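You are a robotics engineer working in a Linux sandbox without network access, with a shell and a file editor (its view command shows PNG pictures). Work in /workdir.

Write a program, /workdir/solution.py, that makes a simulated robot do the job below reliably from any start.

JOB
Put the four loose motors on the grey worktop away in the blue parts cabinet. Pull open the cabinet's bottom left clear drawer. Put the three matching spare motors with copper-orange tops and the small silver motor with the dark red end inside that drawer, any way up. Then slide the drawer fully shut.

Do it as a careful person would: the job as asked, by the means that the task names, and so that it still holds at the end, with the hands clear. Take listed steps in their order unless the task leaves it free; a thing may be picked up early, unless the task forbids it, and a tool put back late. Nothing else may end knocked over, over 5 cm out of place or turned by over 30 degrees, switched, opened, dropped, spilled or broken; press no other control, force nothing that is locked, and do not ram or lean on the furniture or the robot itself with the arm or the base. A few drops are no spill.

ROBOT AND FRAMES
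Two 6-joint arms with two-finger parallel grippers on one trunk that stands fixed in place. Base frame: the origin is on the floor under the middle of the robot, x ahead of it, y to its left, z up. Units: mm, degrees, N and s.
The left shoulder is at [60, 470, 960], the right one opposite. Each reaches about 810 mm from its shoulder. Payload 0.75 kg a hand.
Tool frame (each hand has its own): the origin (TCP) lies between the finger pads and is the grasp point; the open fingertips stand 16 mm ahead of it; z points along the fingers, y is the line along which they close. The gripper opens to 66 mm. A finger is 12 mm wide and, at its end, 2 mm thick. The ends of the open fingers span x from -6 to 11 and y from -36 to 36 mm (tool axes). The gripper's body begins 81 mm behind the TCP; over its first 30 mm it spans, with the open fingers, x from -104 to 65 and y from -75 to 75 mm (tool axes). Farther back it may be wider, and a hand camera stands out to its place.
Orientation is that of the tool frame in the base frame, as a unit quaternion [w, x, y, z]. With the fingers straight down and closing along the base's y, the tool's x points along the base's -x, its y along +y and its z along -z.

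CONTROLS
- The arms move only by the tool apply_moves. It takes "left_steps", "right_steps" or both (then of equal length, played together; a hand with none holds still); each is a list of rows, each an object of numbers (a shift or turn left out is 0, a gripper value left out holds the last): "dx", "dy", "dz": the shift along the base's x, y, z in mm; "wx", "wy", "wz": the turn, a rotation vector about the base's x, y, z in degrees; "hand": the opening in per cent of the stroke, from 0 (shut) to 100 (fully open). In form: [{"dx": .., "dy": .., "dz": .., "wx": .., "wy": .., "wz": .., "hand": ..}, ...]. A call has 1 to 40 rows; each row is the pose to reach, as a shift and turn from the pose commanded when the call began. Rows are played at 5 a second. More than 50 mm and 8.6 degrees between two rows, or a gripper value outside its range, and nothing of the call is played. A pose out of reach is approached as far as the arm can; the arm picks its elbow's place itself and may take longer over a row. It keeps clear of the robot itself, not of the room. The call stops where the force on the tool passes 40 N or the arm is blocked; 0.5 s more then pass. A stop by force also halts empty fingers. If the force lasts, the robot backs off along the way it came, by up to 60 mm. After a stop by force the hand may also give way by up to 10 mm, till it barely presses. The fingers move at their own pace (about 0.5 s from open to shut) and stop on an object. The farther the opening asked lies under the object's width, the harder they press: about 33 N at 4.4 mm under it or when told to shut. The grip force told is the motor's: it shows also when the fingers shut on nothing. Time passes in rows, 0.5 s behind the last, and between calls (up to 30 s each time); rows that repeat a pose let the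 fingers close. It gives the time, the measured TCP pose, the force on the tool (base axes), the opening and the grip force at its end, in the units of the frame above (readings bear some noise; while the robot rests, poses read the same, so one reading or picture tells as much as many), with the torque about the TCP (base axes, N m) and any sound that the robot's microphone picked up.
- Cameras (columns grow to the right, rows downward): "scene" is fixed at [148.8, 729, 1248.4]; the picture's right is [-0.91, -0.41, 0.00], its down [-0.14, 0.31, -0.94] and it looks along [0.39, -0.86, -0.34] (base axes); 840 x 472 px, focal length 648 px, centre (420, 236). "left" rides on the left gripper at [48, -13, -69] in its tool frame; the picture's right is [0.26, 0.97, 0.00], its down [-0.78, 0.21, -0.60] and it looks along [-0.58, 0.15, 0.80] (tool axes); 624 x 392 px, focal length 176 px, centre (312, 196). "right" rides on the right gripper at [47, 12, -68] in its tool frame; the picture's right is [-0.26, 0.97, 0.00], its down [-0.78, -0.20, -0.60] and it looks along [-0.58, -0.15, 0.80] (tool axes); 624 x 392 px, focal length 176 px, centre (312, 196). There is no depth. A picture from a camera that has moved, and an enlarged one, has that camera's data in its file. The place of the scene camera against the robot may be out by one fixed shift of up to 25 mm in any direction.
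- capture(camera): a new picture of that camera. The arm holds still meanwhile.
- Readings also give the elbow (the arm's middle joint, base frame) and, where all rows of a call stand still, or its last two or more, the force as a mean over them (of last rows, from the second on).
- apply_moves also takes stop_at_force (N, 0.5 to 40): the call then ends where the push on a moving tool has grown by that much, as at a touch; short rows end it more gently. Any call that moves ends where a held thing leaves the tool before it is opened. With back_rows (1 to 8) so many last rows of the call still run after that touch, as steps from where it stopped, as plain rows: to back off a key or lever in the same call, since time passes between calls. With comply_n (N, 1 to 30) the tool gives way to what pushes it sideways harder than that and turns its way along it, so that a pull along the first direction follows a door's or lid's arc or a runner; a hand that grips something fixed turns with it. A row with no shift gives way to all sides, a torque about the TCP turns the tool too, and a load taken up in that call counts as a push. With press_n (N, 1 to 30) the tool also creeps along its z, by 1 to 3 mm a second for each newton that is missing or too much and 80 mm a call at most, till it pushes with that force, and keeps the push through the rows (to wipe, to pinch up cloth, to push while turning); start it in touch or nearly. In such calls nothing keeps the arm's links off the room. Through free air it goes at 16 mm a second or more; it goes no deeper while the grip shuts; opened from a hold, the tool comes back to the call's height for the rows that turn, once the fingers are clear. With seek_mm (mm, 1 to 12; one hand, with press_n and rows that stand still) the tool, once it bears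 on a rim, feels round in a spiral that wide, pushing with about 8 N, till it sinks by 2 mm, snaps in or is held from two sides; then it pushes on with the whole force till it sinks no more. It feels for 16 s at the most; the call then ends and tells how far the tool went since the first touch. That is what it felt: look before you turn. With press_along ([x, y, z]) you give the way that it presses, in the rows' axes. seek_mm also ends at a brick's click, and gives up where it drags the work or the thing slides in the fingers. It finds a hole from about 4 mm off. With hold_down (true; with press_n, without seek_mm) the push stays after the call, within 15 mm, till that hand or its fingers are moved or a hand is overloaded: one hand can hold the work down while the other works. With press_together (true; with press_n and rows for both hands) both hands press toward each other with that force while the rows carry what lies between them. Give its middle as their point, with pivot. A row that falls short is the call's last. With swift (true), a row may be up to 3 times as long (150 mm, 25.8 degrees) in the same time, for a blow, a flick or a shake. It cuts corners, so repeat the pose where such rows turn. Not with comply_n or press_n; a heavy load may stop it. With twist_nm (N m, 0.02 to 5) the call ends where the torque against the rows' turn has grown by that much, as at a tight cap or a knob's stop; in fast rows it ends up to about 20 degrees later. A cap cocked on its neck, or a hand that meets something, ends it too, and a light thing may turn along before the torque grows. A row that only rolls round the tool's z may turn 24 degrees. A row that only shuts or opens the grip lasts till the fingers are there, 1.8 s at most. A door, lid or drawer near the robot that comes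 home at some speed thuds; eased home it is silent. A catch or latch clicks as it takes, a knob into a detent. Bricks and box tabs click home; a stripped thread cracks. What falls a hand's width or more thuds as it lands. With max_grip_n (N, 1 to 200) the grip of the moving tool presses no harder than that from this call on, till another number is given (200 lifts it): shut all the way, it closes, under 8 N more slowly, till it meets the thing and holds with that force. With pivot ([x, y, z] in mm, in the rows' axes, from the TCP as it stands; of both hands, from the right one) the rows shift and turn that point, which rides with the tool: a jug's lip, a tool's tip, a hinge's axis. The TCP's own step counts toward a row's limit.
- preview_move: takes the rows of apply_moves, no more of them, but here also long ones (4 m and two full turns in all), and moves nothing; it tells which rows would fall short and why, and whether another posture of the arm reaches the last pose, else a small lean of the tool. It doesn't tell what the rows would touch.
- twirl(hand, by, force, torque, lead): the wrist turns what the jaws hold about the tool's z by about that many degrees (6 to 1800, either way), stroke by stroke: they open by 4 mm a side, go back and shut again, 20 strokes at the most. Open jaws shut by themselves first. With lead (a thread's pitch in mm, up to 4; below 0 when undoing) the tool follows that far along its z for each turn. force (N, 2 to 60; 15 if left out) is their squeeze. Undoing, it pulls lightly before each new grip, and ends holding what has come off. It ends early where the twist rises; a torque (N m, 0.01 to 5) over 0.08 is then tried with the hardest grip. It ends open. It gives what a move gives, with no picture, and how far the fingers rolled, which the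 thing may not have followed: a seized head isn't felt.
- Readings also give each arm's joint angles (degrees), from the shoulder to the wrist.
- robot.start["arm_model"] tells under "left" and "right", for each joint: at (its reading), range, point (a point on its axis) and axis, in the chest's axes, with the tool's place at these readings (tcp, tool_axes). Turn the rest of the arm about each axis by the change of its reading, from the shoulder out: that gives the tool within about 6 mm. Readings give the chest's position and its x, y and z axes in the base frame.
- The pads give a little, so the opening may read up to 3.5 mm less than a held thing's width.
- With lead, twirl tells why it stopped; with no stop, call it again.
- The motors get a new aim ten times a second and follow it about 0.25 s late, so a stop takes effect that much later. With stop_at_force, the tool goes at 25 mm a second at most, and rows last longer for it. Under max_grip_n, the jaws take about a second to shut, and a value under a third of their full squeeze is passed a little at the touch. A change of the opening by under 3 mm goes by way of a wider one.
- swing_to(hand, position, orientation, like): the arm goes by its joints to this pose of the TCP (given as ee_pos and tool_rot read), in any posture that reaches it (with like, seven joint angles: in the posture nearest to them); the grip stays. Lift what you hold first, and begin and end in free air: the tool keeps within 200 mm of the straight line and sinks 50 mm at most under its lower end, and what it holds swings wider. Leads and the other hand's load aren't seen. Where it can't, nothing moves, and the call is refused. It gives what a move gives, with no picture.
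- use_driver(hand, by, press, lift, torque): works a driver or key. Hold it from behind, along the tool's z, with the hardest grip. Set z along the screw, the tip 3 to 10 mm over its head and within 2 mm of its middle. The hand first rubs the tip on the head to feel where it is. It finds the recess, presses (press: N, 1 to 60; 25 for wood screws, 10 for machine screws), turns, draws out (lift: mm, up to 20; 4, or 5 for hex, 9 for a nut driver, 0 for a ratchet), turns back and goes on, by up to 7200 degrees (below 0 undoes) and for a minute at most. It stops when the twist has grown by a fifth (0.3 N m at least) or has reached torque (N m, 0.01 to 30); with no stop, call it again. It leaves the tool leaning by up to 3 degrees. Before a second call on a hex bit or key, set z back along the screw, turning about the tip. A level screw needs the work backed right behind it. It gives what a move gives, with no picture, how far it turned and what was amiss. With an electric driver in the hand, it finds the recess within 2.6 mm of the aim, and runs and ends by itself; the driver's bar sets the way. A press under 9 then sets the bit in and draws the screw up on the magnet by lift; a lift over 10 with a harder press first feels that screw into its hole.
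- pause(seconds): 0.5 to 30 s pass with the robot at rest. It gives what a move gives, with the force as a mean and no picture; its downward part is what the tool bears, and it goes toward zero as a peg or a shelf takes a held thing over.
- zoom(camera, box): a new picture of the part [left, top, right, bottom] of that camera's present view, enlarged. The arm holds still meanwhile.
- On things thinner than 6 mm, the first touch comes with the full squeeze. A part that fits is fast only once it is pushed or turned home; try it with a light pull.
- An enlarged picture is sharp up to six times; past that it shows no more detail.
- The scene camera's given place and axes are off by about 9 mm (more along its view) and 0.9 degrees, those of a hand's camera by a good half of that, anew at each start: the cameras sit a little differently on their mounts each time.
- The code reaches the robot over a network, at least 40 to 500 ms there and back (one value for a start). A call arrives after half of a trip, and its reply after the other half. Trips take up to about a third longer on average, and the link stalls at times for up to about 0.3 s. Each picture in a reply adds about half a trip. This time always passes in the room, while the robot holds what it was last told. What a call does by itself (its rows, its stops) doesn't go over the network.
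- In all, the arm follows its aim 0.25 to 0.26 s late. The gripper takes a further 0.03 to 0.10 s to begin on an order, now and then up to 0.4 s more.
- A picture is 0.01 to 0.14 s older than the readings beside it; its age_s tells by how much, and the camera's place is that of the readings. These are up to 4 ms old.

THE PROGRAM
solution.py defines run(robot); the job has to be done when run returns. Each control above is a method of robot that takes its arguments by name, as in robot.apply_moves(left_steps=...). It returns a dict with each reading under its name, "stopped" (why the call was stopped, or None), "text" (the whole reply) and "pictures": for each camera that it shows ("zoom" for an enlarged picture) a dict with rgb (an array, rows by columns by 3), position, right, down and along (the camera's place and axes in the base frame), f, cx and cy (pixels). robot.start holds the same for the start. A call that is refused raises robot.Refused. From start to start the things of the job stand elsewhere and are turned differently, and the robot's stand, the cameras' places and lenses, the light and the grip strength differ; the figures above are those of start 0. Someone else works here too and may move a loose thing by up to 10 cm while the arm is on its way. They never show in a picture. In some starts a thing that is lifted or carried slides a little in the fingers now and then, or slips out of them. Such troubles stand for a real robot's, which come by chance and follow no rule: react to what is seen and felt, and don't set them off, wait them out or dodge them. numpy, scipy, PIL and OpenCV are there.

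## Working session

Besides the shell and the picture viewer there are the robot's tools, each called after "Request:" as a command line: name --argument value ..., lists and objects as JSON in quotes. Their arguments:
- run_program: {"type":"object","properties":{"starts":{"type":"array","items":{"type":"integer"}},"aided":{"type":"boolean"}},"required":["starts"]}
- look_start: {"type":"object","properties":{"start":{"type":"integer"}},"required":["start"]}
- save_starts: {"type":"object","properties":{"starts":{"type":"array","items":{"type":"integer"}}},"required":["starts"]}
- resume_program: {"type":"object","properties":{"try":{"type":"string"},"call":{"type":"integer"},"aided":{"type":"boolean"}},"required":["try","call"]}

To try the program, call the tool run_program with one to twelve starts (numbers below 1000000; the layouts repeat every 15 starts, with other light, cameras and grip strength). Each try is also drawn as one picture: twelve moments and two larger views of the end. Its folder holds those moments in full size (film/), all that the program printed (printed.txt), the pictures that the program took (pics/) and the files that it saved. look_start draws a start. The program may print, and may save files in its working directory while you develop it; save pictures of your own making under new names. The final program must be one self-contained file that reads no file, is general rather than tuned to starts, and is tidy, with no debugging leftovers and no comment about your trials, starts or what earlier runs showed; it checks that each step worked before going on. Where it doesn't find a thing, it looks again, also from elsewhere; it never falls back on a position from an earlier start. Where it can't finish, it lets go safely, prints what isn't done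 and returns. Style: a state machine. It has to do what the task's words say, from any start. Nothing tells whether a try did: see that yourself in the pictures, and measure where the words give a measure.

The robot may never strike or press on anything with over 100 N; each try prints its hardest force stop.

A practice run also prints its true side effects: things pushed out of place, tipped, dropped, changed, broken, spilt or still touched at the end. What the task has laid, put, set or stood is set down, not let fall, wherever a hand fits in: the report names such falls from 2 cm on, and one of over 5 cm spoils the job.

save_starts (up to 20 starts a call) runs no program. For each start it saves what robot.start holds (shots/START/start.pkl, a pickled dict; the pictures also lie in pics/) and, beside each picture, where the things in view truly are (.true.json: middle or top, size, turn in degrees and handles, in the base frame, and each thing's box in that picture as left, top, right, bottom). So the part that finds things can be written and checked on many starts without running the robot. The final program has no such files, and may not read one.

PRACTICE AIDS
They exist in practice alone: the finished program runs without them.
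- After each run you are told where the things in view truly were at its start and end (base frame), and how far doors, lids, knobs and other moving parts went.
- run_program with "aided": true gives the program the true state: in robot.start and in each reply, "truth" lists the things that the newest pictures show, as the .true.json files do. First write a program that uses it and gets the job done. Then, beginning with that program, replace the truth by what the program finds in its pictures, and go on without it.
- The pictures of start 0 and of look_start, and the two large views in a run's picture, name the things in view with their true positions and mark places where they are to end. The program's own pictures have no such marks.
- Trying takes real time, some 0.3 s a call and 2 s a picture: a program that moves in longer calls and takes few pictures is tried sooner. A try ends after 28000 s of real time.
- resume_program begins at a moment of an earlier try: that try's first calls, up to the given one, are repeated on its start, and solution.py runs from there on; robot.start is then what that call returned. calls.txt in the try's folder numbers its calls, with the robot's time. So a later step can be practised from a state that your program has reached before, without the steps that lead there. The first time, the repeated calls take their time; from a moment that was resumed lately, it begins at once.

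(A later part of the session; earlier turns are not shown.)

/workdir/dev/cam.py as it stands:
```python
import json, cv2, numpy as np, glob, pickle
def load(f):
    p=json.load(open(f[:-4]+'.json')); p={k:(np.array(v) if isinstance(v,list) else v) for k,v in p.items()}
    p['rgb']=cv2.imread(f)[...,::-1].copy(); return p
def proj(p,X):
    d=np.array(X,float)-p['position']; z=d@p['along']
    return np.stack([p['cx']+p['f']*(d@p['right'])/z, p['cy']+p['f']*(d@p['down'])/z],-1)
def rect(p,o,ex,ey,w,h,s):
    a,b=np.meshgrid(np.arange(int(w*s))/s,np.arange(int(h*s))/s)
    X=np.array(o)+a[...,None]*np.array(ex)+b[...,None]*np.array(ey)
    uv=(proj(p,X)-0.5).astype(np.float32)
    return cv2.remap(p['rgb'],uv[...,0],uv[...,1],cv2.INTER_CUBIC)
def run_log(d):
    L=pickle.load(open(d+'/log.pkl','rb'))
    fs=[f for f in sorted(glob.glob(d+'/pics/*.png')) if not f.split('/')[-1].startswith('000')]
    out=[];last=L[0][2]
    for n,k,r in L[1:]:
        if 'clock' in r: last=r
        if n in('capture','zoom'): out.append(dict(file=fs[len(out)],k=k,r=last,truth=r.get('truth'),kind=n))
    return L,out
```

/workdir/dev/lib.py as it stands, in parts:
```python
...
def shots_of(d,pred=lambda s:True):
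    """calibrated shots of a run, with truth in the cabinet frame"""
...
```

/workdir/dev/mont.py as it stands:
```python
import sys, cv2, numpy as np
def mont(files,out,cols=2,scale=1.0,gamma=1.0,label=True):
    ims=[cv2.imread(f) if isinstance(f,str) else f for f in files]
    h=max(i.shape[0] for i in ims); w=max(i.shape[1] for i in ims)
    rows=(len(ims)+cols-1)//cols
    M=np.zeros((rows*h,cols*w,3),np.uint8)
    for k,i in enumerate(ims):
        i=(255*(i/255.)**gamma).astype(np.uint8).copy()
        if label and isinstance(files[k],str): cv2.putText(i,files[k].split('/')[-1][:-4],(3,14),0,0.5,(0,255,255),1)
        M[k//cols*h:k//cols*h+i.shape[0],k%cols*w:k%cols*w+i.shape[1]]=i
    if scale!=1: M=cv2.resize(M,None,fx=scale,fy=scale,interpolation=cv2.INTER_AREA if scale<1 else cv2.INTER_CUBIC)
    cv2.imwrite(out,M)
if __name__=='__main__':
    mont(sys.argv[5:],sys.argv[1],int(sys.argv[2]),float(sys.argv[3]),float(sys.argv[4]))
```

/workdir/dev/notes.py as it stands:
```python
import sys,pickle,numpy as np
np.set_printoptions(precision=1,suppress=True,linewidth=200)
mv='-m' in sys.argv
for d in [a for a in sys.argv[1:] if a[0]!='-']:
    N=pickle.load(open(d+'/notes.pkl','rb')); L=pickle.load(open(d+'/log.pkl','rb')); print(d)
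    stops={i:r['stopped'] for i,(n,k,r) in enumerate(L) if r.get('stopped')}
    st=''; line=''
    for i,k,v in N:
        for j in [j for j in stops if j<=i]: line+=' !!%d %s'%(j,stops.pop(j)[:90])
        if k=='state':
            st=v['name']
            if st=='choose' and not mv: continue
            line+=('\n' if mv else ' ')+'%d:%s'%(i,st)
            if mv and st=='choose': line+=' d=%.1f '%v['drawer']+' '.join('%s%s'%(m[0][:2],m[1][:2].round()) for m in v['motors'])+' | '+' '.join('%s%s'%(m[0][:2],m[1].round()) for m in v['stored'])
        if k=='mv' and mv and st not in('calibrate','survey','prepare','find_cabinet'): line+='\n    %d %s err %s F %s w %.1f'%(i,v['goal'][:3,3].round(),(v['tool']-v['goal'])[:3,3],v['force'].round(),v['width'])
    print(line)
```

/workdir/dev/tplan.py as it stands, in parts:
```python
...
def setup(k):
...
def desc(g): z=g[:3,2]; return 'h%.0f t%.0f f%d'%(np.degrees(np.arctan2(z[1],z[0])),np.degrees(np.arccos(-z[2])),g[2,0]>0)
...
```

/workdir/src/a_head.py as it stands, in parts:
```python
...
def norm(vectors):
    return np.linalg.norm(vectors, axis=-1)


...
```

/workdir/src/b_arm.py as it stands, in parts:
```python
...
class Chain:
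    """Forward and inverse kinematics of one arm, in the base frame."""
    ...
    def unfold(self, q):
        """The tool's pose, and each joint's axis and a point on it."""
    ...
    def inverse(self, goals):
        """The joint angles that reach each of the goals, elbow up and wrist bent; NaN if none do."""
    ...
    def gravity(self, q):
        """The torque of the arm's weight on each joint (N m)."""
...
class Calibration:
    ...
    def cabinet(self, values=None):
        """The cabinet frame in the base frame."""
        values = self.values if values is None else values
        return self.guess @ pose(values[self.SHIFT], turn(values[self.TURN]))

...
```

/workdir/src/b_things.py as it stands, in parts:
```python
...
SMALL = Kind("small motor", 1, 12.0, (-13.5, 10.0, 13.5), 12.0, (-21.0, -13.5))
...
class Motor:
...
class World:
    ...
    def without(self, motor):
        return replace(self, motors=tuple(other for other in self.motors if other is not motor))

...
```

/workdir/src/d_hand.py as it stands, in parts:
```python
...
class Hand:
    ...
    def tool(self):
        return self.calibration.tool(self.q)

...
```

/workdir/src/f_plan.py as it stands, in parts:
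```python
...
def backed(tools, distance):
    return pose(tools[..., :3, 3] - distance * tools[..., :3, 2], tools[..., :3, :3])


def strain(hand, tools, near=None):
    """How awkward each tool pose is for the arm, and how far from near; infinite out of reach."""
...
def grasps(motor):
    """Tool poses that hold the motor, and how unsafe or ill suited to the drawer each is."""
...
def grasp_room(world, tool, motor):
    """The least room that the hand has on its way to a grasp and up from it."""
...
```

```bash
cd /workdir; python3 dev/notes.py -m runs/010_start9 | cut -c1-200 | sed -n '6,135p'
```

```text
37:survey
58:choose d=0.0 sp[-276.   48.] sp[-235. -100.] sp[-148.   -7.] sm[ -33. -122.] | 
58:approach
    59 [-176.   -5.   87.] err [-0.6 -0.3  1.5] F [ 1. -2.  7.] w 65.9
    63 [-162.   -6.   48.] err [-0.5  1.3 -0.8] F [-11.   8.   4.] w 40.1
    67 [-153.   -7.   21.] err [-1.4  0.8 -0.7] F [-12.   8.   4.] w 40.1
67:pick_up
    69 [-153.   -7.   70.] err [ 0.8  0.6 -3. ] F [ 0. -1. -9.] w 1.9
69:recover
    70 [-158.   -6.  128.] err [-1.1 -0.2 -2.1] F [  1.   0. -10.] w 1.9
    72 [-185.    0.  165.] err [-0.2 -0.9  0.6] F [ 14. -10.  -2.] w 66.0
76:survey
97:choose d=-0.7 sp[-276.   48.] sp[-235. -100.] sp[-157.   -6.] sm[ -33. -122.] | 
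97:approach
    98 [-80. -96.  75.] err [ 0.5  0.5 -0.8] F [-11.   8.   5.] w 66.0
    102 [ -56. -109.   43.] err [ 0.   0.4 -1.3] F [-16.  12.   4.] w 44.9
    106 [ -40. -118.   22.] err [-0.8  0.1 -0.6] F [-17.  12.   4.] w 44.9
106:pick_up
    108 [ -40. -119.   72.] err [ -1.1   1.7 -12.4] F [  2.  -2. -11.] w 22.6
108:set_aside
    109 [-184. -179.   71.] err [-1.1  1.7 -3.3] F [-2.  4.  5.] w 22.6
    110 [-184. -179.   27.] err [-1.5  1.2 -2.9] F [-2.  4.  5.] w 22.6
    111 [-184. -179.   27.] err [-1.5  0.6 -3.2] F [ 2. -6. -8.] w 22.6
    112 [-184. -179.   27.] err [ 0.5 -1.7 -0.2] F [-2.  2. -7.] w 22.6
    113 [-184. -179.   21.] err [ 0.8 -0.7 -0.2] F [ 0. -3.  6.] w 22.6
    115 [-228. -172.   72.] err [1.2 0.6 0.7] F [  9. -15.  -9.] w 34.5
115:choose d=-0.7 sp[-276.   48.] sp[-235. -100.] sp[-157.   -6.] sm[-174. -181.] | 
115:open_drawer
    117 [-63.   0.  78.] err [-0.1  0.6 -0.9] F [ 0. -1.  4.] w 66.1
    121 [-38.   0.  63.] err [ 0.2 -0.6  0.6] F [-12.   7.   5.] w 66.1
    122 [-18.   0.  63.] err [-0.8 -0.3  0.1] F [-13.   7.   5.] w 66.1
    124 [-147.    0.   63.] err [ 2.4  0.6 -0.7] F [ 19. -12. -15.] w 55.3
    126 [-179.   -0.   87.] err [ 0.9 -2.2  4.3] F [11. -9. -9.] w 66.0
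    128 [-185.    0.  165.] err [ 0.5 -1.6  1.6] F [ 1. -2. -9.] w 66.0
132:choose d=125.6 sp[-276.   48.] sp[-235. -100.] sp[-157.   -6.] sm[-174. -181.] | 
132:approach
    133 [-261.  -90.   87.] err [-0.1 -1.5  0.1] F [ 1. -2.  6.] w 66.0
    137 [-249.  -95.   48.] err [-0.4 -0.2  0.5] F [-9. 10.  5.] w 40.2
    141 [-240.  -98.   21.] err [-0.6 -0.7  0.2] F [-8. 10.  5.] w 40.2
141:pick_up
    143 [-240.  -99.   72.] err [ 0.9  0.9 -0.8] F [ -0.  -0. -10.] w 26.0
143:stow
    144 [-72.   0. 128.] err [-3.7  2.7 -5.2] F [-15.   8.   0.] w 26.2
    145 [-64.   0.  94.] err [-1.7  0.5 -2.9] F [-14.   8.   3.] w 26.2
    146 [-50.   0.  40.] err [-1.3  0.4 -1.8] F [-16.   9.   4.] w 26.2
    147 [-50.   0.  40.] err [ 2.  -1.1  1. ] F [ 17. -11.  -6.] w 26.2
    149 [-72.   0. 128.] err [ 0.1  0.5 -1.8] F [  2.   1. -10.] w 30.8
149:look_inside
    151 [-100.    0.  150.] err [ 1.9 -0.9  2.9] F [ 19. -11.  -2.] w 66.0
153:choose d=125.6 sp[-276.   48.] sp[-157.   -6.] sm[-174. -181.] | sp[-44.  -1.  25.]
153:approach
    154 [-199. -167.   87.] err [-1.3  1.2 -0.3] F [-11.  13.   2.] w 66.0
    158 [-186. -182.   47.] err [-1.1 -0.2 -1.5] F [-13.  16.   2.] w 39.9
    162 [-177. -185.   20.] err [ 0.1  0.2 -0.3] F [-13.  16.   4.] w 39.9
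162:pick_up
    164 [-175. -185.   70.] err [-0.5 -0.7 -3.4] F [-0. -2. -9.] w 21.4
164:stow !!165 stopped in row 7 (left hand): the held thing left the tool; the commanded pose is now the 
    166 [-88.   0. 128.] err [ -71.2 -155.     1.2] F [1. 0. 5.] w 0.0
166:recover
    168 [-165. -154.  128.] err [ 0.4 -0.1 -1.8] F [ 20. -21.  -0.] w 65.9
    170 [-185.    0.  165.] err [-0.  -1.1  3.8] F [ 13. -11.  -0.] w 65.9
174:look_inside
    176 [-100.    0.  150.] err [ 0.3 -0.7 -0.4] F [-16.  10.  -3.] w 65.9
178:choose d=124.5  | sp[-44.  -1.  25.]
178:survey
199:choose d=124.5 sp[-276.   48.] sp[-157.   -6.] sm[-231. -195.] | sp[-44.  -1.  25.]
199:approach
    200 [-259. -192.   86.] err [-1.1  0.2 -0.6] F [-8. 17.  2.] w 65.9
    204 [-245. -193.   47.] err [-0.6  1.  -1.1] F [-8. 13.  4.] w 36.8
    208 [-236. -194.   20.] err [-0.3 -0.5 -1.1] F [-11.  16.   4.] w 36.8
208:pick_up
    210 [-236. -195.   69.] err [ 1.   0.9 -4.5] F [  0.   0. -10.] w 20.7
210:stow
    211 [-86.   0. 128.] err [-0.8  0.4 -2. ] F [-2. -0.  3.] w 20.7
    212 [-86.   0.  94.] err [-1.3  1.1 -2.1] F [ 4. -2.  5.] w 20.7
    213 [-86.   0.  94.] err [-1.4  1.1 -4. ] F [17. -9. -4.] w 20.7
    214 [-86.   0.  94.] err [ 1.4 -0.3  0.4] F [-1.  1. -8.] w 20.7
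    215 [-86.   0.  39.] err [-1.6  1.2 -1.4] F [ 3. -3.  5.] w 20.7
    216 [-48.   0.  42.] err [-2.4  0.6 -3.6] F [ 20. -11.  -6.] w 20.7
    218 [-72.   0. 128.] err [ 1.  -0.4  0.4] F [ 2.  0. -9.] w 30.2
218:look_inside
    220 [-100.    0.  150.] err [ 2.  -0.5  2.7] F [ 8. -4. -6.] w 65.9
222:choose d=124.5 sp[-276.   48.] sp[-157.   -6.] | sp[-17.  -2.  25.] sm[-44.   0.  23.]
222:approach
    223 [-300.   50.   89.] err [ 0.6 -0.6  5. ] F [10. -8. -3.] w 65.9
    227 [-289.   49.   48.] err [ 1.4 -1.2  2.5] F [-6.  4.  5.] w 40.2
    228 [-289.   49.   48.] err [0.2 0.2 0.5] F [ 2. -1.  6.] w 40.2
    232 [-281.   48.   22.] err [ 0.1 -1.   2.2] F [-8.  6.  6.] w 40.2
    233 [-281.   48.   22.] err [0.3 0.8 0.5] F [-0. -2.  4.] w 40.2
233:pick_up
    235 [-281.   49.   72.] err [ 0.5 -0.3  2.1] F [  0.   0. -11.] w 26.1
235:stow
    236 [-80.   0. 128.] err [ 0.   0.6 -2.3] F [-18.   9.  -1.] w 26.1
    237 [-80.   0.  94.] err [-1.2 -0.9 -2.7] F [ 3. -2.  5.] w 26.1
    238 [-80.   0.  94.] err [-2.4 -1.2 -3.4] F [ 4. -2. -7.] w 26.1
    239 [-80.   0.  94.] err [-0.6 -1.4 -2.1] F [12. -8. -5.] w 26.1
    240 [-80.   0.  94.] err [ 0.3 -0.3 -1.5] F [ 4. -3. -6.] w 26.1
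    241 [-80.   0.  38.] err [-0.2  0.4 -2.1] F [ 4. -2.  5.] w 26.1
    242 [-52.   0.  41.] err [-1.7  0.1 -0.7] F [10. -6. -4.] w 26.1
    244 [-72.   0. 128.] err [-0.4 -0.2 -2.7] F [ 2. -1. -9.] w 30.1
244:look_inside
    246 [-100.    0.  150.] err [-0.5 -0.2 -1.7] F [ 18. -10.  -2.] w 66.1
248:choose d=124.5 sp[-157.   -6.] | sp[-48.  -1.  25.] sp[ 7. -4. 25.] sm[-20.  -1.  23.]
248:approach
    249 [-196.   -3.   82.] err [-1.2 -0.7  0.8] F [ 1. -1.  7.] w 66.1
    253 [-177.   -5.   45.] err [-0.1 -0.3  0.9] F [-8.  7.  5.] w 40.1
    257 [-164.   -6.   20.] err [-0.8  0.  -0.3] F [-9.  7.  6.] w 40.1
257:pick_up
    259 [-163.   -6.   70.] err [ 1.2 -0.6  0.1] F [  0.  -1. -10.] w 2.2
259:recover !!260 stopped in row 6 (left hand): the held thing left the tool; the commanded pose is now the 
    261 [-167.   -6.  128.] err [  3.7  -1.8 -17. ] F [-1.  2.  4.] w 0.0
    263 [-185.    0.  165.] err [-0.9 -1.3  2.9] F [ 1.  1. -8.] w 66.1
267:look_inside
    269 [-100.    0.  150.] err [ 0.  -0.  -0.6] F [-17.  10.  -2.] w 66.1
271:choose d=124.9  | sp[-48.  -1.  25.] sp[ 7. -4. 25.] sm[-20.  -1.  23.]
271:survey
280:choose d=124.9 sp[-158.  -38.] | sp[-48.  -1.  25.] sp[ 7. -4. 25.] sm[-20.  -1.  23.]
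280:approach
    281 [-184.  -87.   75.] err [-1.   0.9 -4.1] F [-15.  22.   2.] w 66.1
    285 [-171.  -62.   43.] err [-1.2  0.9 -5.2] F [ 16. -21.  -6.] w 45.3
    286 [-171.  -62.   43.] err [-1.3  1.  -4.3] F [ 6. -6. -8.] w 45.3
    287 [-171.  -62.   43.] err [-1.3  0.1 -3.5] F [ 3. -5. -8.] w 45.3
    288 [-171.  -62.   43.] err [-1.4 -0.4 -1.8] F [ 6. -8. -8.] w 45.3
    292 [-161.  -46.   23.] err [-1.4 -0.3 -1.7] F [ 0. -1.  4.] w 45.3
292:pick_up
293:recover
    294 [-168.  -45.  128.] err [-1.1  0.  -0.4] F [ 5. -5. -8.] w 0.2
    296 [-185.    0.  165.] err [-0.3  0.2  4.5] F [ 12. -12.  -1.] w 65.5
300:look_inside
    302 [-100.    0.  150.] err [-1.3  1.3 -1.1] F [-14.   8.  -1.] w 65.5
```

```bash
cd /workdir; cat > dev/calls.py <<'E'
import sys,pickle,numpy as np
d=sys.argv[1]; L=pickle.load(open(d+'/log.pkl','rb'))
T0=L[0][2].get('truth')
o=np.array([t for t in T0 if t['name']=='bottom left parts cabinet drawer'][0]['centre'])-[75,0,40] if T0 else np.array([640,205,780])
for rg in sys.argv[2:]:
  a,b=map(int,rg.split('-'))
  for i in range(a,b+1):
    n,k,r=L[i]
    s='%d %s %s'%(i,n[:7],k.get('tag'))
    if 'left_width' in r: s+=' t=%.0f w=%.1f g=%.0f F=%s p=%s rows=%d'%(r['clock'],r['left_width'],r['left_grip_force'],np.round(r['left_force']),np.round(np.array(r['left_ee_pos'])-o),len(k.get('left_steps',[])))
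    if r.get('stopped'): s+=' STOP '+r['stopped'][:150]
    for key in r:
        if 'sound' in key: s+=' '+key+':'+str(r[key])
    if r.get('truth') and n=='capture': s+=' '+' '.join('%s%s y%.0f t%.0f'%(t['name'][:2],np.round(np.array(t['centre'])-o),t['yaw'],t['tilt']) for t in r['truth'] if 'motor' in t['name'] and 'centre' in t)
    print(s)
E
python3 dev/calls.py runs/010_start9 66-73 106-109 162-169 257-264 290-298; python3 - <<'E'
import pickle
L=pickle.load(open('/workdir/runs/010_start9/log.pkl','rb'))
print(L[165][2]['text']); print(L[71][2]['text'][-300:]); print(L[165][2].keys())
E
python3 dev/notes.py -m runs/010_start9 | cut -c1-200 | sed -n '136,200p' | grep -v '^    '
```

```text
66 apply_m approach t=85 w=40.1 g=0 F=[-10.   8.   5.] p=[-165.   -9.   49.] rows=3
67 apply_m approach t=86 w=40.1 g=0 F=[-12.   8.   4.] p=[-157.  -10.   22.] rows=5
68 apply_m pick_up t=88 w=26.3 g=24 F=[-6.  3.  5.] p=[-156.  -10.   22.] rows=3
69 apply_m pick_up t=90 w=1.9 g=24 F=[ 0. -1. -9.] p=[-155.  -10.   69.] rows=7
70 apply_m recover t=92 w=1.9 g=24 F=[  1.   0. -10.] p=[-161.  -10.  127.] rows=9
71 apply_m recover t=94 w=66.0 g=0 F=[ 0.  0. -9.] p=[-160.  -10.  130.] rows=3
72 apply_m recover t=101 w=66.0 g=0 F=[ 14. -10.  -2.] p=[-188.   -5.  167.] rows=31
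73 capture recover sp[-276.   48.   19.] y-25 t0 sp[-235. -100.   19.] y22 t0 sp[-157.   -6.   19.] y180 t0 sm[ -33. -122.   12.] y40 t0
106 apply_m approach t=146 w=44.9 g=0 F=[-17.  12.   4.] p=[ -44. -122.   23.] rows=5
107 apply_m pick_up t=148 w=22.6 g=24 F=[-16.  12.   4.] p=[ -44. -122.   24.] rows=3
108 apply_m pick_up t=150 w=22.6 g=24 F=[  2.  -2. -11.] p=[ -44. -120.   61.] rows=7
109 apply_m set_aside t=153 w=22.6 g=24 F=[-2.  4.  5.] p=[-190. -182.   68.] rows=12
162 apply_m approach t=236 w=39.9 g=0 F=[-13.  16.   4.] p=[-179. -188.   20.] rows=5
163 apply_m pick_up t=238 w=21.4 g=24 F=[-13.  16.   3.] p=[-178. -188.   20.] rows=3
164 apply_m pick_up t=240 w=21.4 g=24 F=[-0. -2. -9.] p=[-178. -189.   67.] rows=7
165 apply_m stow t=242 w=0.0 g=19 F=[-9. 10. -1.] p=[-161. -159.  133.] rows=14 STOP stopped in row 7 (left hand): the held thing left the tool; the commanded pose is now the measured one
166 swing_t stow t=243 w=0.0 g=19 F=[1. 0. 5.] p=[-161. -159.  129.] rows=0
167 apply_m recover t=244 w=65.9 g=0 F=[-2.  2.  3.] p=[-162. -158.  126.] rows=3
168 apply_m recover t=246 w=65.9 g=0 F=[ 20. -21.  -0.] p=[-166. -158.  126.] rows=3
169 apply_m recover t=247 w=65.9 g=0 F=[ 12. -13.  -3.] p=[-166. -158.  126.] rows=3
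257 apply_m approach t=372 w=40.1 g=0 F=[-9.  7.  6.] p=[-168.  -10.   22.] rows=5
258 apply_m pick_up t=374 w=26.6 g=24 F=[-10.   6.   5.] p=[-167.  -11.   22.] rows=3
259 apply_m pick_up t=376 w=2.2 g=24 F=[  0.  -1. -10.] p=[-166.  -11.   72.] rows=7
260 apply_m recover t=378 w=0.0 g=18 F=[ 2. -1.  6.] p=[-166.  -12.  114.] rows=8 STOP stopped in row 6 (left hand): the held thing left the tool; the commanded pose is now the measured one
261 swing_t recover t=379 w=0.0 g=19 F=[-1.  2.  4.] p=[-167.  -13.  113.] rows=0
262 apply_m recover t=380 w=66.1 g=0 F=[-3.  3.  1.] p=[-168.  -12.  111.] rows=3
263 apply_m recover t=387 w=66.1 g=0 F=[ 1.  1. -8.] p=[-188.   -5.  169.] rows=31
264 capture recover sp[-48.  -1.  32.] y-21 t0 sp[ 7. -4. 32.] y41 t0 sp[-159.  -31.   13.] y-172 t90 sm[-20.  -1.  23.] y-94 t112
290 zoom approach
291 apply_m approach t=424 w=45.3 g=0 F=[ 6. -8. -7.] p=[-173.  -66.   41.] rows=3
292 apply_m approach t=426 w=45.3 g=0 F=[ 0. -1.  4.] p=[-164.  -50.   20.] rows=5
293 apply_m pick_up t=428 w=0.2 g=17 F=[ 1. -2.  4.] p=[-164.  -48.   19.] rows=3
294 apply_m recover t=431 w=0.2 g=16 F=[ 5. -5. -8.] p=[-170.  -49.  127.] rows=13
295 apply_m recover t=432 w=65.5 g=0 F=[ 2. -2. -6.] p=[-170.  -50.  130.] rows=3
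296 apply_m recover t=437 w=65.5 g=0 F=[ 12. -12.  -1.] p=[-188.   -4.  171.] rows=20
297 capture recover sp[-48.  -1.  32.] y-21 t0 sp[ 7. -4. 32.] y41 t0 sp[-151.   -2.   13.] y143 t90 sm[-20.  -1.  23.] y-94 t112
298 zoom recover
clock: 242.0
left_ee_pos: [479.4, 47.1, 912.8]
left_tool_rot: [0.008, 0.979, -0.139, 0.149]
left_force: [-9.1, 9.7, -1.0]
left_moment: [0.26, 0.32, 0.07]
left_width: 0.0
left_grip_force: 19.1
left_joint angles: [48.7, 43.4, 0.0, 52.9, -11.0, 70.1, -145.0]
left_elbow: [223.3, 283.8, 1138.6]
right_ee_pos: [244.7, -384.2, 1077.1]
right_tool_rot: [0.014, -0.173, 0.985, 0.014]
right_force: [0.4, 0.1, 0.3]
right_moment: [0.02, -0.02, 0.0]
right_width: 65.9
right_grip_force: 0.0
right_joint angles: [23.8, -30.7, 0.0, 115.3, 1.2, 93.5, 3.9]
right_elbow: [-33.3, -511.7, 1249.8]
left joints allow a turn about the tool's z of: [30.0, -320.0]
chest position: [0.0, 0.1, 959.9]
chest axes: [[1.0, 0.0, 0.0], [0.0, 1.0, 0.0], [0.0, 0.0, 1.0]]
stopped in row 7 (left hand): the held thing left the tool; the commanded pose is now the measured one

right_width: 65.9
right_grip_force: 0.0
right_joint angles: [23.7, -30.6, 0.0, 115.3, 1.3, 93.2, 3.8]
right_elbow: [-33.3, -511.7, 1249.8]
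left joints allow a turn about the tool's z of: [30.0, -310.0]
chest position: [0.0, 0.1, 959.9]
chest axes: [[1.0, 0.0, 0.0], [0.0, 1.0, 0.0], [0.0, 0.0, 1.0]]
dict_keys(['stopped', 'text', 'clock', 'left_ee_pos', 'left_tool_rot', 'left_force', 'left_moment', 'left_width', 'left_grip_force', 'left_joint angles', 'left_elbow', 'right_ee_pos', 'right_tool_rot', 'right_force', 'right_moment', 'right_width', 'right_grip_force', 'right_joint angles', 'right_elbow', "left joints allow a turn about the tool's z of", 'chest position', 'chest axes', 'stopped in row 7 (left hand)', 'truth'])
304:choose d=124.4  | sp[-48.  -1.  25.] sp[ 7. -4. 25.] sm[-20.  -1.  23.]
304:survey
313:choose d=124.4 sp[-155.   -8.] | sp[-48.  -1.  25.] sp[ 7. -4. 25.] sm[-20.  -1.  23.]
313:approach
322:pick_up
323:recover
330:survey
339:choose d=109.3 sp[-156.   -5.] | sp[-48.  -1.  25.] sp[ 7. -4. 25.] sm[-20.  -1.  23.]
339:open_drawer
356:choose d=125.5 sp[-156.   -5.] | sp[-48.  -1.  25.] sp[ 7. -4. 25.] sm[-20.  -1.  23.]
356:approach
365:pick_up
367:stow
373:look_inside
377:choose d=125.5  | sp[-52.  -1.  25.] sp[ 2. -4. 25.] sp[-83.  -1.  25.] sm[-25.  -1.  23.]
377:survey
386:choose d=125.5  | sp[-52.  -1.  25.] sp[ 2. -4. 25.] sp[-83.  -1.  25.] sm[-25.  -1.  23.]
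386:shut_drawer
406:recover
414:survey
423:choose d=3.8  | sp[-52.  -1.  25.] sp[ 2. -4. 25.] sp[-83.  -1.  25.] sm[-25.  -1.  23.]
423:shut_drawer
443:recover
451:survey
```

```bash
cd /workdir; python3 dev/notes.py -m runs/010_start9 | cut -c1-140 | awk '/^386:shut/,/^451:survey/'; python3 dev/notes.py -m runs/010_start9 | grep choose | tail -7 | cut -c1-30; python3 - <<'E'
import pickle
L=pickle.load(open('/workdir/runs/010_start9/log.pkl','rb'))
for i,(n,k,r) in enumerate(L):
    if i>380 and n=='capture' and k['tag']=='shut_drawer':
        print(i,[(t['centre'],t.get('slide'),{a:b for a,b in t.items() if a not in('name','centre','box','size','yaw','tilt','handles')}) for t in r['truth'] if t['name']=='bottom left parts cabinet drawer'])
E
```

```text
386:shut_drawer
    388 [-185.    0.  165.] err [-1.   0.7  1.7] F [ 13. -11.   0.] w 66.1
    394 [-160.    0.   85.] err [ 1.2 -0.3  1.9] F [ 0. -2.  6.] w 0.1
    395 [-28.   0.  85.] err [-0.4 -0.  -2. ] F [-11.   7.   7.] w 0.1
    396 [-13.   0.  85.] err [-0.5  0.2 -1.9] F [-13.   6.   4.] w 0.1
    397 [-10.   0.  85.] err [-2.3 -0.  -2.1] F [-23.  11.   8.] w 0.1 !!398 stopped in row 5 (left hand): the force on the tool passed its 
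    399 [-8.  0. 85.] err [-5.5  0.2 -6. ] F [ 0. -1.  5.] w 0.1
    400 [-61.   0. 100.] err [-1.  -1.1 -4.3] F [14. -9. -8.] w 0.1
    402 [-185.    0.  165.] err [ 0.1 -0.8 -0.5] F [ 4. -2. -9.] w 66.0
406:recover
    408 [-190.   -1.  166.] err [-1.   0.2 -0.8] F [ 13. -11.  -0.] w 66.0
    410 [-185.    0.  165.] err [-1.2 -0.2  0.2] F [-11.   9.  -2.] w 66.0
414:survey
423:choose d=3.8  | sp[-52.  -1.  25.] sp[ 2. -4. 25.] sp[-83.  -1.  25.] sm[-25.  -1.  23.]
423:shut_drawer
    425 [-185.    0.  165.] err [0.4 0.2 0.8] F [ 13. -13.   0.] w 66.0
    431 [-40.   0.  85.] err [ 0.4 -0.2 -0.1] F [-9.  5.  5.] w 0.0
    432 [-20.   0.  85.] err [-0.3  0.2 -0.6] F [-14.   7.   5.] w 0.0
    433 [-13.   0.  85.] err [-0.1  0.2 -1. ] F [-14.   8.   4.] w 0.0
    434 [-10.   0.  85.] err [-2.   0.5 -1.4] F [-28.  15.  10.] w 0.0 !!435 stopped in row 4 (left hand): the force on the tool passed its 
    436 [-8.  0. 85.] err [-5.9 -0.5 -5.3] F [-1. -0.  5.] w 0.0
    437 [-61.   0. 100.] err [-0.4  0.6 -2.7] F [14. -9. -8.] w 0.0
    439 [-185.    0.  165.] err [ 1.6 -0.4  2.1] F [ 6. -4. -7.] w 65.7
443:recover
    445 [-188.   -1.  168.] err [-0.6 -0.1 -0.6] F [ 14. -12.   0.] w 65.7
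    447 [-185.    0.  165.] err [ 0.3  0.6 -0.2] F [-12.   9.  -2.] w 65.7
451:survey
386:choose d=125.5  | sp[-52. 
423:choose d=3.8  | sp[-52.  -
460:choose d=4.1  | sp[-52.  -
497:choose d=4.6  | sp[-52.  -
534:choose d=4.0  | sp[-52.  -
571:choose d=5.0  | sp[-52.  -
607:choose d=0.9  | sp[-52.  -
389 [([591.0, 206.0, 820.0], None, {'moves': 'slides', 'axis': [-1.0, 0.0, 0.0], 'now': 124.5, 'shut_open': [0.0, 125.0]})]
403 [([711.0, 206.0, 820.0], None, {'moves': 'slides', 'axis': [-1.0, 0.0, 0.0], 'now': 3.7, 'shut_open': [0.0, 125.0]})]
426 [([711.0, 206.0, 820.0], None, {'moves': 'slides', 'axis': [-1.0, 0.0, 0.0], 'now': 3.7, 'shut_open': [0.0, 125.0]})]
440 [([712.0, 206.0, 820.0], None, {'moves': 'slides', 'axis': [-1.0, 0.0, 0.0], 'now': 3.7, 'shut_open': [0.0, 125.0]})]
463 [([712.0, 206.0, 820.0], None, {'moves': 'slides', 'axis': [-1.0, 0.0, 0.0], 'now': 3.7, 'shut_open': [0.0, 125.0]})]
477 [([711.0, 206.0, 820.0], None, {'moves': 'slides', 'axis': [-1.0, 0.0, 0.0], 'now': 4.5, 'shut_open': [0.0, 125.0]})]
500 [([711.0, 206.0, 820.0], None, {'moves': 'slides', 'axis': [-1.0, 0.0, 0.0], 'now': 4.5, 'shut_open': [0.0, 125.0]})]
514 [([712.0, 206.0, 820.0], None, {'moves': 'slides', 'axis': [-1.0, 0.0, 0.0], 'now': 3.6, 'shut_open': [0.0, 125.0]})]
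537 [([712.0, 206.0, 820.0], None, {'moves': 'slides', 'axis': [-1.0, 0.0, 0.0], 'now': 3.6, 'shut_open': [0.0, 125.0]})]
551 [([711.0, 206.0, 820.0], None, {'moves': 'slides', 'axis': [-1.0, 0.0, 0.0], 'now': 4.6, 'shut_open': [0.0, 125.0]})]
574 [([711.0, 206.0, 820.0], None, {'moves': 'slides', 'axis': [-1.0, 0.0, 0.0], 'now': 4.6, 'shut_open': [0.0, 125.0]})]
587 [([714.0, 206.0, 820.0], None, {'moves': 'slides', 'axis': [-1.0, 0.0, 0.0], 'now': 0.8, 'shut_open': [0.0, 125.0]})]
```

```bash
cd /workdir; python3 dev/notes.py -m runs/010_start1 | cut -c1-200 | awk '/:choose/{f=1} f' | head -75
```

```text
50:choose d=0.0 sp[-297.    3.] sp[-224. -131.] sm[-189. -190.] | 
50:open_drawer
    52 [-64.   0.  78.] err [-0.5  0.7  0.1] F [ 1. -1.  6.] w 66.0
    55 [-39.   0.  63.] err [-1.3  0.3 -0.9] F [-15.  10.   5.] w 66.0
    56 [-19.   0.  63.] err [ 0.2  0.9 -1.9] F [-16.  12.   5.] w 66.0
    57 [-19.   0.  63.] err [-0.8  0.5 -1.5] F [11. -7. -7.] w 66.0
    59 [-147.    0.   63.] err [ 1.7  0.2 -1.7] F [ 18. -14.  -5.] w 55.4
    61 [-180.    0.   81.] err [ 0.7 -1.2 -0.5] F [ 11. -11.  -8.] w 66.0
    63 [-185.    0.  165.] err [-0.5 -0.5 -2. ] F [ 1. -1. -8.] w 66.0
67:choose d=125.4 sp[-297.    3.] sp[-224. -131.] sm[-189. -190.] | 
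67:approach
    68 [-250. -121.   87.] err [ 0.6 -0.3  0.5] F [-12.  16.   3.] w 66.0
    72 [-234. -129.   49.] err [-0.   0.8 -0.2] F [-10.  12.   2.] w 39.9
    76 [-228. -130.   22.] err [-0.4 -0.9  0.1] F [-8.  8.  4.] w 39.9
76:pick_up
    78 [-228. -132.   72.] err [-0.9  2.1 -7.5] F [  0.  -1. -10.] w 26.3
78:stow
    79 [-72.   0. 128.] err [-0.3  1.1 -4.3] F [-1. -0.  3.] w 26.3
    80 [-62.   0.  94.] err [-0.4  0.  -0.8] F [-21.  13.   1.] w 26.3
    81 [-48.   0.  45.] err [-0.4 -0.8 -0.9] F [-23.  14.   2.] w 26.3
    82 [-48.   0.  45.] err [ 0.6  0.3 -0.4] F [ 23. -15.  -3.] w 26.3
    84 [-72.   0. 128.] err [-0.2  0.6 -3.3] F [ 24. -15.  -3.] w 30.4
84:look_inside
    86 [-100.    0.  150.] err [-0.9  0.1 -4.1] F [ 2. -1. -8.] w 66.3
88:choose d=125.4 sm[-189. -190.] sp[-276. -158.] sp[-297.    3.] | sp[-39.   1.  25.]
88:approach
    89 [-302. -148.   87.] err [-0.3 -1.7 -0.5] F [ 12. -21.  -3.] w 66.3
    93 [-290. -153.   48.] err [-0.4 -0.5  1.7] F [-11.  16.   3.] w 40.4
    97 [-281. -156.   21.] err [-1.3 -0.7  0.4] F [-10.  16.   5.] w 40.4
97:pick_up
    99 [-281. -158.   72.] err [-1.1  1.2 -3.1] F [  1.  -1. -10.] w 25.9
99:stow
    100 [-78.   0. 128.] err [-0.6  0.4 -1.7] F [-27.  16.  -5.] w 25.9
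    101 [-78.   0.  94.] err [-0.9  0.2 -4.8] F [ 32. -21.  -2.] w 25.9
    102 [-78.   0.  38.] err [-0.2  0.1 -1. ] F [-4.  2.  4.] w 25.9
    103 [-50.   0.  47.] err [-1.3 -1.  -4.6] F [ 29. -19.  -5.] w 25.9 !!105 stopped in row 5 (left hand): the force on the tool passed its limit at 40 N (the readings
    106 [-72.   0. 128.] err [ 11.4   1.  -81.7] F [ 8. -3.  9.] w 29.6
106:recover
    107 [-66.   1. 128.] err [-0.8  0.2 -1.7] F [ 1. -0. -6.] w 29.7
    109 [-185.    0.  165.] err [ 0.4 -0.5  2.8] F [ 16. -14.  -0.] w 66.1
113:look_inside
    115 [-100.    0.  150.] err [-0.2  0.2  0. ] F [-23.  16.  -4.] w 66.1
117:choose d=124.1  | sp[-44.   1.  25.] sp[-16.   0.  25.]
117:survey
130:choose d=124.1 sp[-297.    3.] sm[-189. -190.] | sp[-44.   1.  25.] sp[-16.   0.  25.]
130:approach
    131 [-324.    9.   87.] err [ 0.7 -1.7  5. ] F [ 10. -12.  -4.] w 66.1
    135 [-311.    6.   48.] err [ 0.5 -1.6  1.4] F [-9.  9.  6.] w 40.0
    139 [-302.    4.   21.] err [-0.1 -1.1  0.8] F [-8.  8.  6.] w 40.0
139:pick_up
    141 [-302.    3.   72.] err [ 1.  -0.3  2.1] F [  1.  -0. -11.] w 26.2
141:stow
141:recover
    142 [-306.    3.  128.] err [ 0.5 -0.7  2.6] F [  3.  -1. -10.] w 26.2
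142:set_aside
    143 [-280.    1.   72.] err [-0.8 -0.8  0.6] F [-9.  9.  3.] w 26.2
    144 [-280.    1.   28.] err [-0.5  0.2 -0.2] F [ 1. -1.  6.] w 26.2
    145 [-280.    1.   22.] err [-0.1  0.   0.2] F [ 1. -1.  4.] w 26.2
    147 [-302.    7.   89.] err [ 1.3 -0.8  3.6] F [ 10. -11.  -7.] w 38.1
147:choose d=124.1 sm[-189. -190.] sp[-275.    0.] | sp[-44.   1.  25.] sp[-16.   0.  25.]
147:approach
    148 [-303.    6.   88.] err [ 0.7 -0.4  1.3] F [-6.  7.  3.] w 38.1
    152 [-290.    2.   48.] err [ 0.1 -0.3  0.6] F [-8.  6.  4.] w 40.3
    156 [-281.    0.   21.] err [-0.5 -0.8  0.3] F [-8.  8.  5.] w 40.3
156:pick_up
    158 [-280.   -1.   72.] err [ 0.6 -0.7 -0.3] F [ -0.  -2. -10.] w 26.0
158:stow
158:recover
    159 [-285.   -2.  128.] err [-0.  -0.5  0.5] F [  2.  -1. -10.] w 26.0
159:set_aside
    160 [-281.    1.   72.] err [-0.2  0.4 -0.7] F [ 0. -2.  6.] w 26.0
    161 [-281.    1.   28.] err [ 0.3  0.5 -0.6] F [ 1. -2.  5.] w 25.9
    162 [-281.    1.   22.] err [0.1 0.1 0.4] F [ 2. -1.  6.] w 25.9
    164 [-303.    6.   88.] err [ 0.5 -0.6  2.4] F [ 10. -11.  -6.] w 37.7
164:choose d=124.1 sm[-189. -190.] sp[-275.    0.] | sp[-44.   1.  25.] sp[-16.   0.  25.]
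```

```bash
cd /workdir; python3 dev/notes.py -m runs/010_start0 | cut -c1-200 | awk '/:choose/{f=1} f' | grep -v '^    ' | head -50;  python3 dev/notes.py -m runs/010_start0 | grep -B6 -A3 '!!' | cut -c1-200
```

```text
46:choose d=0.0 sp[-168. -200.] sp[ -92. -143.] sp[-153.  -18.] sm[ -76. -189.] | 
46:open_drawer
62:choose d=125.5 sp[-168. -200.] sp[ -92. -143.] sp[-153.  -18.] sm[ -76. -189.] | 
62:approach
71:pick_up
73:stow !!74 stopped in row 11 (left hand): the force on the tool passed its limit at 40 N (the reading
75:recover
76:set_aside
82:choose d=125.5 sp[ -92. -143.] sp[-153.  -18.] sm[ -76. -189.] sp[-175. -199.] | 
82:approach
91:pick_up
93:stow
99:look_inside
103:choose d=125.5 sp[ -92. -143.] sp[-153.  -18.] sm[ -76. -189.] | sp[-42.   0.  25.]
103:approach
112:pick_up
114:stow
121:look_inside
125:choose d=125.5 sp[ -92. -143.] sm[ -76. -189.] | sp[-46.   1.  25.] sp[-18.  -2.  25.]
125:approach
134:pick_up
136:stow
142:look_inside
146:choose d=125.5 sm[ -76. -189.] | sp[-20.   1.  25.] sp[ 7. -1. 25.] sp[-47.   0.  25.]
146:approach
156:choose d=125.5 sm[-100. -281.] | sp[-20.   1.  25.] sp[ 7. -1. 25.] sp[-47.   0.  25.]
156:recover
163:look_inside
167:choose d=124.3  | sp[-20.   1.  25.] sp[ 7. -1. 25.] sp[-47.   0.  25.]
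167:survey
176:choose d=124.3 sm[-100. -281.] | sp[-20.   1.  25.] sp[ 7. -1. 25.] sp[-47.   0.  25.]
176:recover
184:look_inside
188:choose d=123.4  | sp[-20.   1.  25.] sp[ 7. -1. 25.] sp[-47.   0.  25.]
188:survey
197:choose d=123.4 sm[-100. -281.] | sp[-20.   1.  25.] sp[ 7. -1. 25.] sp[-47.   0.  25.]
197:recover
205:look_inside
209:choose d=124.1  | sp[-20.   1.  25.] sp[ 7. -1. 25.] sp[-47.   0.  25.]
209:survey
218:choose d=124.1 sm[-100. -281.] | sp[-20.   1.  25.] sp[ 7. -1. 25.] sp[-47.   0.  25.]
218:recover
226:look_inside
230:choose d=124.8  | sp[-20.   1.  25.] sp[ 7. -1. 25.] sp[-47.   0.  25.]
230:survey
239:choose d=124.8 sm[-100. -281.] | sp[-20.   1.  25.] sp[ 7. -1. 25.] sp[-47.   0.  25.]
239:recover
247:look_inside
251:choose d=124.0  | sp[-20.   1.  25.] sp[ 7. -1. 25.] sp[-47.   0.  25.]
251:survey
62:approach
    63 [-193. -187.   87.] err [-0.4  1.  -1.8] F [-14.  16.   1.] w 66.2
    67 [-181. -193.   48.] err [-0.5  1.7 -1.6] F [-14.  15.   3.] w 40.1
    71 [-173. -198.   21.] err [-1.2 -0.7 -1.6] F [-16.  19.   4.] w 40.1
71:pick_up
    73 [-173. -199.   70.] err [ 0.4  1.5 -9. ] F [-3.  3. -9.] w 26.5
73:stow !!74 stopped in row 11 (left hand): the force on the tool passed its limit at 40 N (the reading
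    75 [-72.  -0. 128.] err [-25.  -56.7 -17. ] F [ 1. -1.  4.] w 26.6
75:recover
    76 [-102.  -57.  128.] err [-1.   0.4 -3.4] F [ 0.  0. -8.] w 26.3
```

```bash
cd /workdir; cat > dev/t6.py <<'E'
from lib import *
import collections
for d in sys.argv[1:]:
    L=pickle.load(open(d+'/log.pkl','rb')); ch=Chain(L[0][2],'left')
    rows=[]
    for n,k,r in L[1:]:
        if n!='apply_moves' or 'left_steps' not in k or r['stopped']: continue
        q=np.array(r['left_joint angles'])[Chain.JOINTS]; tool,axes,pts=ch.unfold(q)
        F=np.array(r['left_force']); M=np.array(r['left_moment'])
        tau=[(np.cross((tool[:3,3]-p)/1000,F)+M)@a for a,p in zip(axes,pts)]
        rows.append(np.r_[q[1],q[2],norm(F),F[0],tau,ch.gravity(q)[1:3]])
    R=np.array(rows); print(d,len(R))
    print(' tau pct 3/97',np.percentile(R[:,4:10],3,0).round(2).tolist(),np.percentile(R[:,4:10],97,0).round(2).tolist())
    s=''
    for a in (30,35,40,45,50,55,60,70,80):
        m=(R[:,1]>=a)&(R[:,1]<a+(5 if a<60 else 10))
        if m.any(): s+=' q3>%d: +%.0f -%.0f |'%(a,max(R[m,2]*(R[m,3]>0)),max(R[m,2]*(R[m,3]<0)))
    print(s)
E
python3 dev/t6.py runs/009_start13 runs/010_start{9,1,0,10} runs/007_start{7,12} runs/006_start{8,13} runs/004_start{3,5} 2>&1 | tail -40
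```

```text
runs/009_start13 121
 tau pct 3/97 [-1.04, -3.05, -5.94, -0.55, -4.4, -0.07] [1.19, 4.29, 6.54, 0.51, 4.51, 0.11]
 q3>45: +0 -28 | q3>50: +32 -27 | q3>55: +29 -17 | q3>60: +27 -24 | q3>70: +24 -20 | q3>80: +8 -22 |
runs/010_start9 303
 tau pct 3/97 [-1.18, -2.96, -5.37, -0.51, -3.92, -0.08] [1.37, 4.58, 5.8, 0.68, 4.01, 0.09]
 q3>45: +0 -26 | q3>50: +29 -4 | q3>55: +27 -24 | q3>60: +15 -21 | q3>70: +24 -20 | q3>80: +19 -39 |
runs/010_start1 239
 tau pct 3/97 [-0.91, -2.91, -5.25, -0.47, -3.99, -0.07] [1.39, 4.6, 5.48, 0.37, 4.02, 0.08]
 q3>30: +0 -32 | q3>35: +38 -0 | q3>40: +30 -6 | q3>45: +35 -28 | q3>50: +29 -3 | q3>55: +0 -24 | q3>60: +17 -22 | q3>70: +24 -20 | q3>80: +21 -0 |
runs/010_start0 207
 tau pct 3/97 [-1.09, -3.3, -6.25, -0.6, -4.39, -0.08] [1.42, 4.97, 6.73, 0.56, 4.73, 0.1]
 q3>45: +0 -31 | q3>50: +9 -28 | q3>55: +28 -27 | q3>60: +26 -27 | q3>70: +24 -24 | q3>80: +20 -19 |
runs/010_start10 99
 tau pct 3/97 [-0.68, -2.66, -4.78, -0.52, -3.22, -0.07] [1.54, 3.68, 4.83, 0.39, 2.86, 0.1]
 q3>50: +0 -23 | q3>55: +0 -23 | q3>60: +0 -18 | q3>70: +21 -5 | q3>80: +8 -18 |
runs/007_start7 49
 tau pct 3/97 [-1.13, -3.44, -4.38, -0.69, -2.75, -0.09] [1.57, 4.6, 5.44, 0.65, 3.95, 0.12]
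 q3>60: +20 -21 | q3>70: +9 -15 | q3>80: +21 -18 |
runs/007_start12 41
 tau pct 3/97 [-1.15, -3.31, -4.02, -0.64, -2.47, -0.09] [1.98, 4.14, 5.79, 0.63, 4.1, 0.12]
 q3>60: +0 -20 | q3>70: +16 -21 | q3>80: +7 -18 |
runs/006_start8 26
 tau pct 3/97 [-1.63, -1.83, -5.65, -0.9, -4.02, -0.07] [1.62, 4.62, 6.75, 0.64, 5.02, 0.09]
 q3>55: +0 -28 | q3>60: +26 -23 | q3>70: +6 -19 | q3>80: +20 -20 |
runs/006_start13 27
 tau pct 3/97 [-1.81, -2.2, -5.17, -0.79, -3.44, -0.05] [2.47, 3.55, 6.2, 0.55, 4.47, 0.11]
 q3>55: +0 -25 | q3>60: +0 -21 | q3>70: +23 -21 | q3>80: +18 -18 |
runs/004_start3 22
 tau pct 3/97 [-1.97, -2.21, -4.73, -0.65, -3.13, -0.11] [1.55, 3.77, 5.51, 0.82, 3.29, 0.15]
 q3>70: +4 -20 | q3>80: +21 -19 |
runs/004_start5 22
 tau pct 3/97 [-1.98, -3.32, -4.31, -0.69, -2.61, -0.09] [1.04, 3.8, 5.26, 0.78, 3.07, 0.13]
 q3>80: +9 -18 |
```

```bash
cd /workdir; python3 - <<'E'
import pickle
L=pickle.load(open('/workdir/runs/010_start1/log.pkl','rb'))
print(L[105][2]['stopped']); print(L[0][2]['arm_model']['left']['range'])
E
cat > dev/t7.py <<'E'
from tplan import *
for k in range(15):
    H,W=setup(k); o=H.calibration.cabinet()[:3,3]
    print(k,o[:2],' '.join('%s%s D%.0f'%(m.kind.name[:2],m.centre[:2].round(),norm(m.centre[:2]+o[:2]-[60,470])) for m in W.motors),'pencil',W.pencil.mean(0)[:2])
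H,W=setup(0); W.drawer=125
m=Motor(SMALL,np.array([-100,-281,12.]),np.array([0.07,1,0])); W.motors=(m,)
tools,c=grasps(m); q=H.chain.inverse(H.calibration.cabinet()@tools); ok=~np.isnan(q).any(1)&np.isfinite(c)
print(ok.sum(), np.isfinite(strain(H,tools))[ok].sum())
for i in np.flatnonzero(ok)[::25]: print(desc(tools[i]),q[i],strain(H,tools[i]),strain(H,backed(tools[i],70)),grasp_room(W.without(m),tools[i],m))
E
cd dev; python3 t7.py
```

```text
stopped in row 5 (left hand): the force on the tool passed its limit at 40 N (the readings are from after the stop); the commanded pose is now the measured one
[[-175.0, 175.0], [-104.0, 70.0], [0.0, 0.0], [2.0, 178.0], [-175.0, 175.0], [-105.0, 126.0], [-175.0, 175.0]]
0 [640. 205.] sp[-153.  -18.] D512 sp[-168. -200.] D621 sp[ -92. -143.] D636 sm[ -76. -189.] D678 pencil [ -28. -215.]
1 [690. 155.] sp[-297.    3.] D456 sp[-276. -158.] D591 sp[-224. -131.] D603 sm[-189. -190.] D670 pencil [-142. -215.]Traceback (most recent call last):
  File "/workdir/dev/t7.py", line 4, in <module>
    print(k,o[:2],' '.join('%s%s D%.0f'%(m.kind.name[:2],m.centre[:2].round(),norm(m.centre[:2]+o[:2]-[60,470])) for m in W.motors),'pencil',W.pencil.mean(0)[:2])
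                                                                                                                                             ^^^^^^^^^^^^^
AttributeError: 'NoneType' object has no attribute 'mean'
```

```bash
cd /workdir/dev; sed -i "s/W.pencil.mean(0)\[:2\]/None if W.pencil is None else W.pencil.mean(0)[:2]/" t7.py; python3 t7.py
```

```text
0 [640. 205.] sp[-153.  -18.] D512 sp[-168. -200.] D621 sp[ -92. -143.] D636 sm[ -76. -189.] D678 pencil [ -28. -215.]
1 [690. 155.] sp[-297.    3.] D456 sp[-276. -158.] D591 sp[-224. -131.] D603 sm[-189. -190.] D670 pencil [-142. -215.]
2 [640. 105.] sp[-244.   24.] D479 sp[-232.  -73.] D559 sp[-155.   36.] D537 sm[-154.  -34.] D584 pencil None
3 [640. 205.] sp[-266.  -25.] D427 sp[-228. -186.] D572 sp[-143.  -64.] D547 sm[-176. -116.] D555 pencil [ -90. -171.]
4 [640. 206.] sp[-289.   61.] D355 sp[-220. -176.] D569 sp[-116.   14.] D527 sm[-159.  -77.] D542 pencil [ -90. -138.]
5 [640. 256.] sp[-309.  -52.] D380 sp[-181. -161.] D548 sp[-152.  -20.] D488 sm[-150.  -86.] D524 pencil [-90. -92.]
6 [640. 205.] sp[-258.   45.] D390 sp[-230. -134.] D531 sp[-182.  -87.] D531 sm[-143. -150.] D603 pencil [ -90. -122.]
7 [640. 205.] sp[-287.  -57.] D435 sp[-273. -214.] D569 sp[-196. -117.] D542 sm[-178. -190.] D607 pencil [-132. -215.]
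8 [690. 256.] sp[-216.   20.] D457 sp[-293. -289.] D605 sp[-198. -127.] D550 sm[-212. -200.] D588 pencil [-137. -216.]
9 [640. 206.] sp[-276.   48.] D373 sp[-235. -100.] D502 sp[-148.   -7.] D510 sm[ -33. -122.] D669 pencil [ -90. -106.]
10 [640. 205.] sp[-246.   34.] D406 sp[-252.  -86.] D480 sp[-173.  -51.] D515 sm[-136. -108.] D580 pencil [ -90. -133.]
11 [640. 205.] sp[-305.   10.] D375 sp[-233. -118.] D517 sp[-158.  -48.] D525 sm[-136.  -92.] D570 pencil [ -90. -117.]
12 [640. 205.] sp[-253. -145.] D524 sp[-217. -195.] D586 sp[-156.  -78.] D545 sm[-136. -148.] D606 pencil [ -90. -173.]
13 [640. 205.] sp[-229.   37.] D419 sp[-271. -123.] D496 sp[-211.  -82.] D507 sm[-136. -137.] D599 pencil [ -90. -162.]
14 [640. 206.] sp[-228.   -1.] D441 sp[-282. -211.] D561 sp[ -65. -139.] D654 sm[ -75. -205.] D689 pencil [-144. -216.]
213 19
h-65 t42 f0 [ 45.   68.4  34.4  21.6  38.8 -76.7] inf 0.0 0.0
h-65 t47 f1 [44.3 64.4 45.  32.3 28.9 97.2] inf 0.013263261332546537 0.0
h-74 t49 f0 [ 42.2  68.2  37.4  40.4  37.9 -75.4] inf 0.0 28.592644020211385
h-57 t44 f1 [ 46.5  64.4  44.   15.3  28.5 128.1] inf 0.2750888340723256 0.0
h-44 t38 f1 [ 49.6  68.3  32.7  -5.2  40.8 153. ] inf 0.0 0.0
h-67 t47 f1 [ 43.9  65.2  44.1  34.4  30.1 124.1] inf 0.0 0.0
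h-50 t42 f0 [ 48.5  65.6  39.2   1.7  33.2 -23.8] inf 0.0 0.0
h-48 t50 f0 [ 49.1  61.7  52.4  -4.7  15.5 -22.2] 5.476028629219726 10.973931214748324 0.0
h-33 t41 f1 [  52.2   68.7   32.8  -18.8   41.1 -140.2] inf 0.0 0.0
```

```bash
cd /workdir; cat > dev/t8.py <<'E'
from lib import *
d=sys.argv[1]
S=shots_of(d,lambda s:s['k']['tag'] in('open_drawer','recover'))
S=S[2:10]
for s in S: print(s.file.split('/')[-1],s.tag,s.kind,round(s.f),s.tool[:3,3])
mont([s.file for s in S],'dev/m.png',3,0.8,0.8)
E
python3 dev/t8.py runs/010_start10
```

```text
084_left.png open_drawer capture 176 [-186.9    0.7  163. ]
085_zoom.png open_drawer zoom 411 [-186.9    0.7  163. ]
086_zoom.png open_drawer zoom 411 [-186.9    0.7  163. ]
087_zoom.png open_drawer zoom 465 [-186.9    0.7  163. ]
090_left.png open_drawer capture 176 [-200.4  -29.9  187.4]
091_zoom.png open_drawer zoom 445 [-200.4  -29.9  187.4]
092_zoom.png open_drawer zoom 445 [-200.4  -29.9  187.4]
093_zoom.png open_drawer zoom 511 [-200.4  -29.9  187.4]
```

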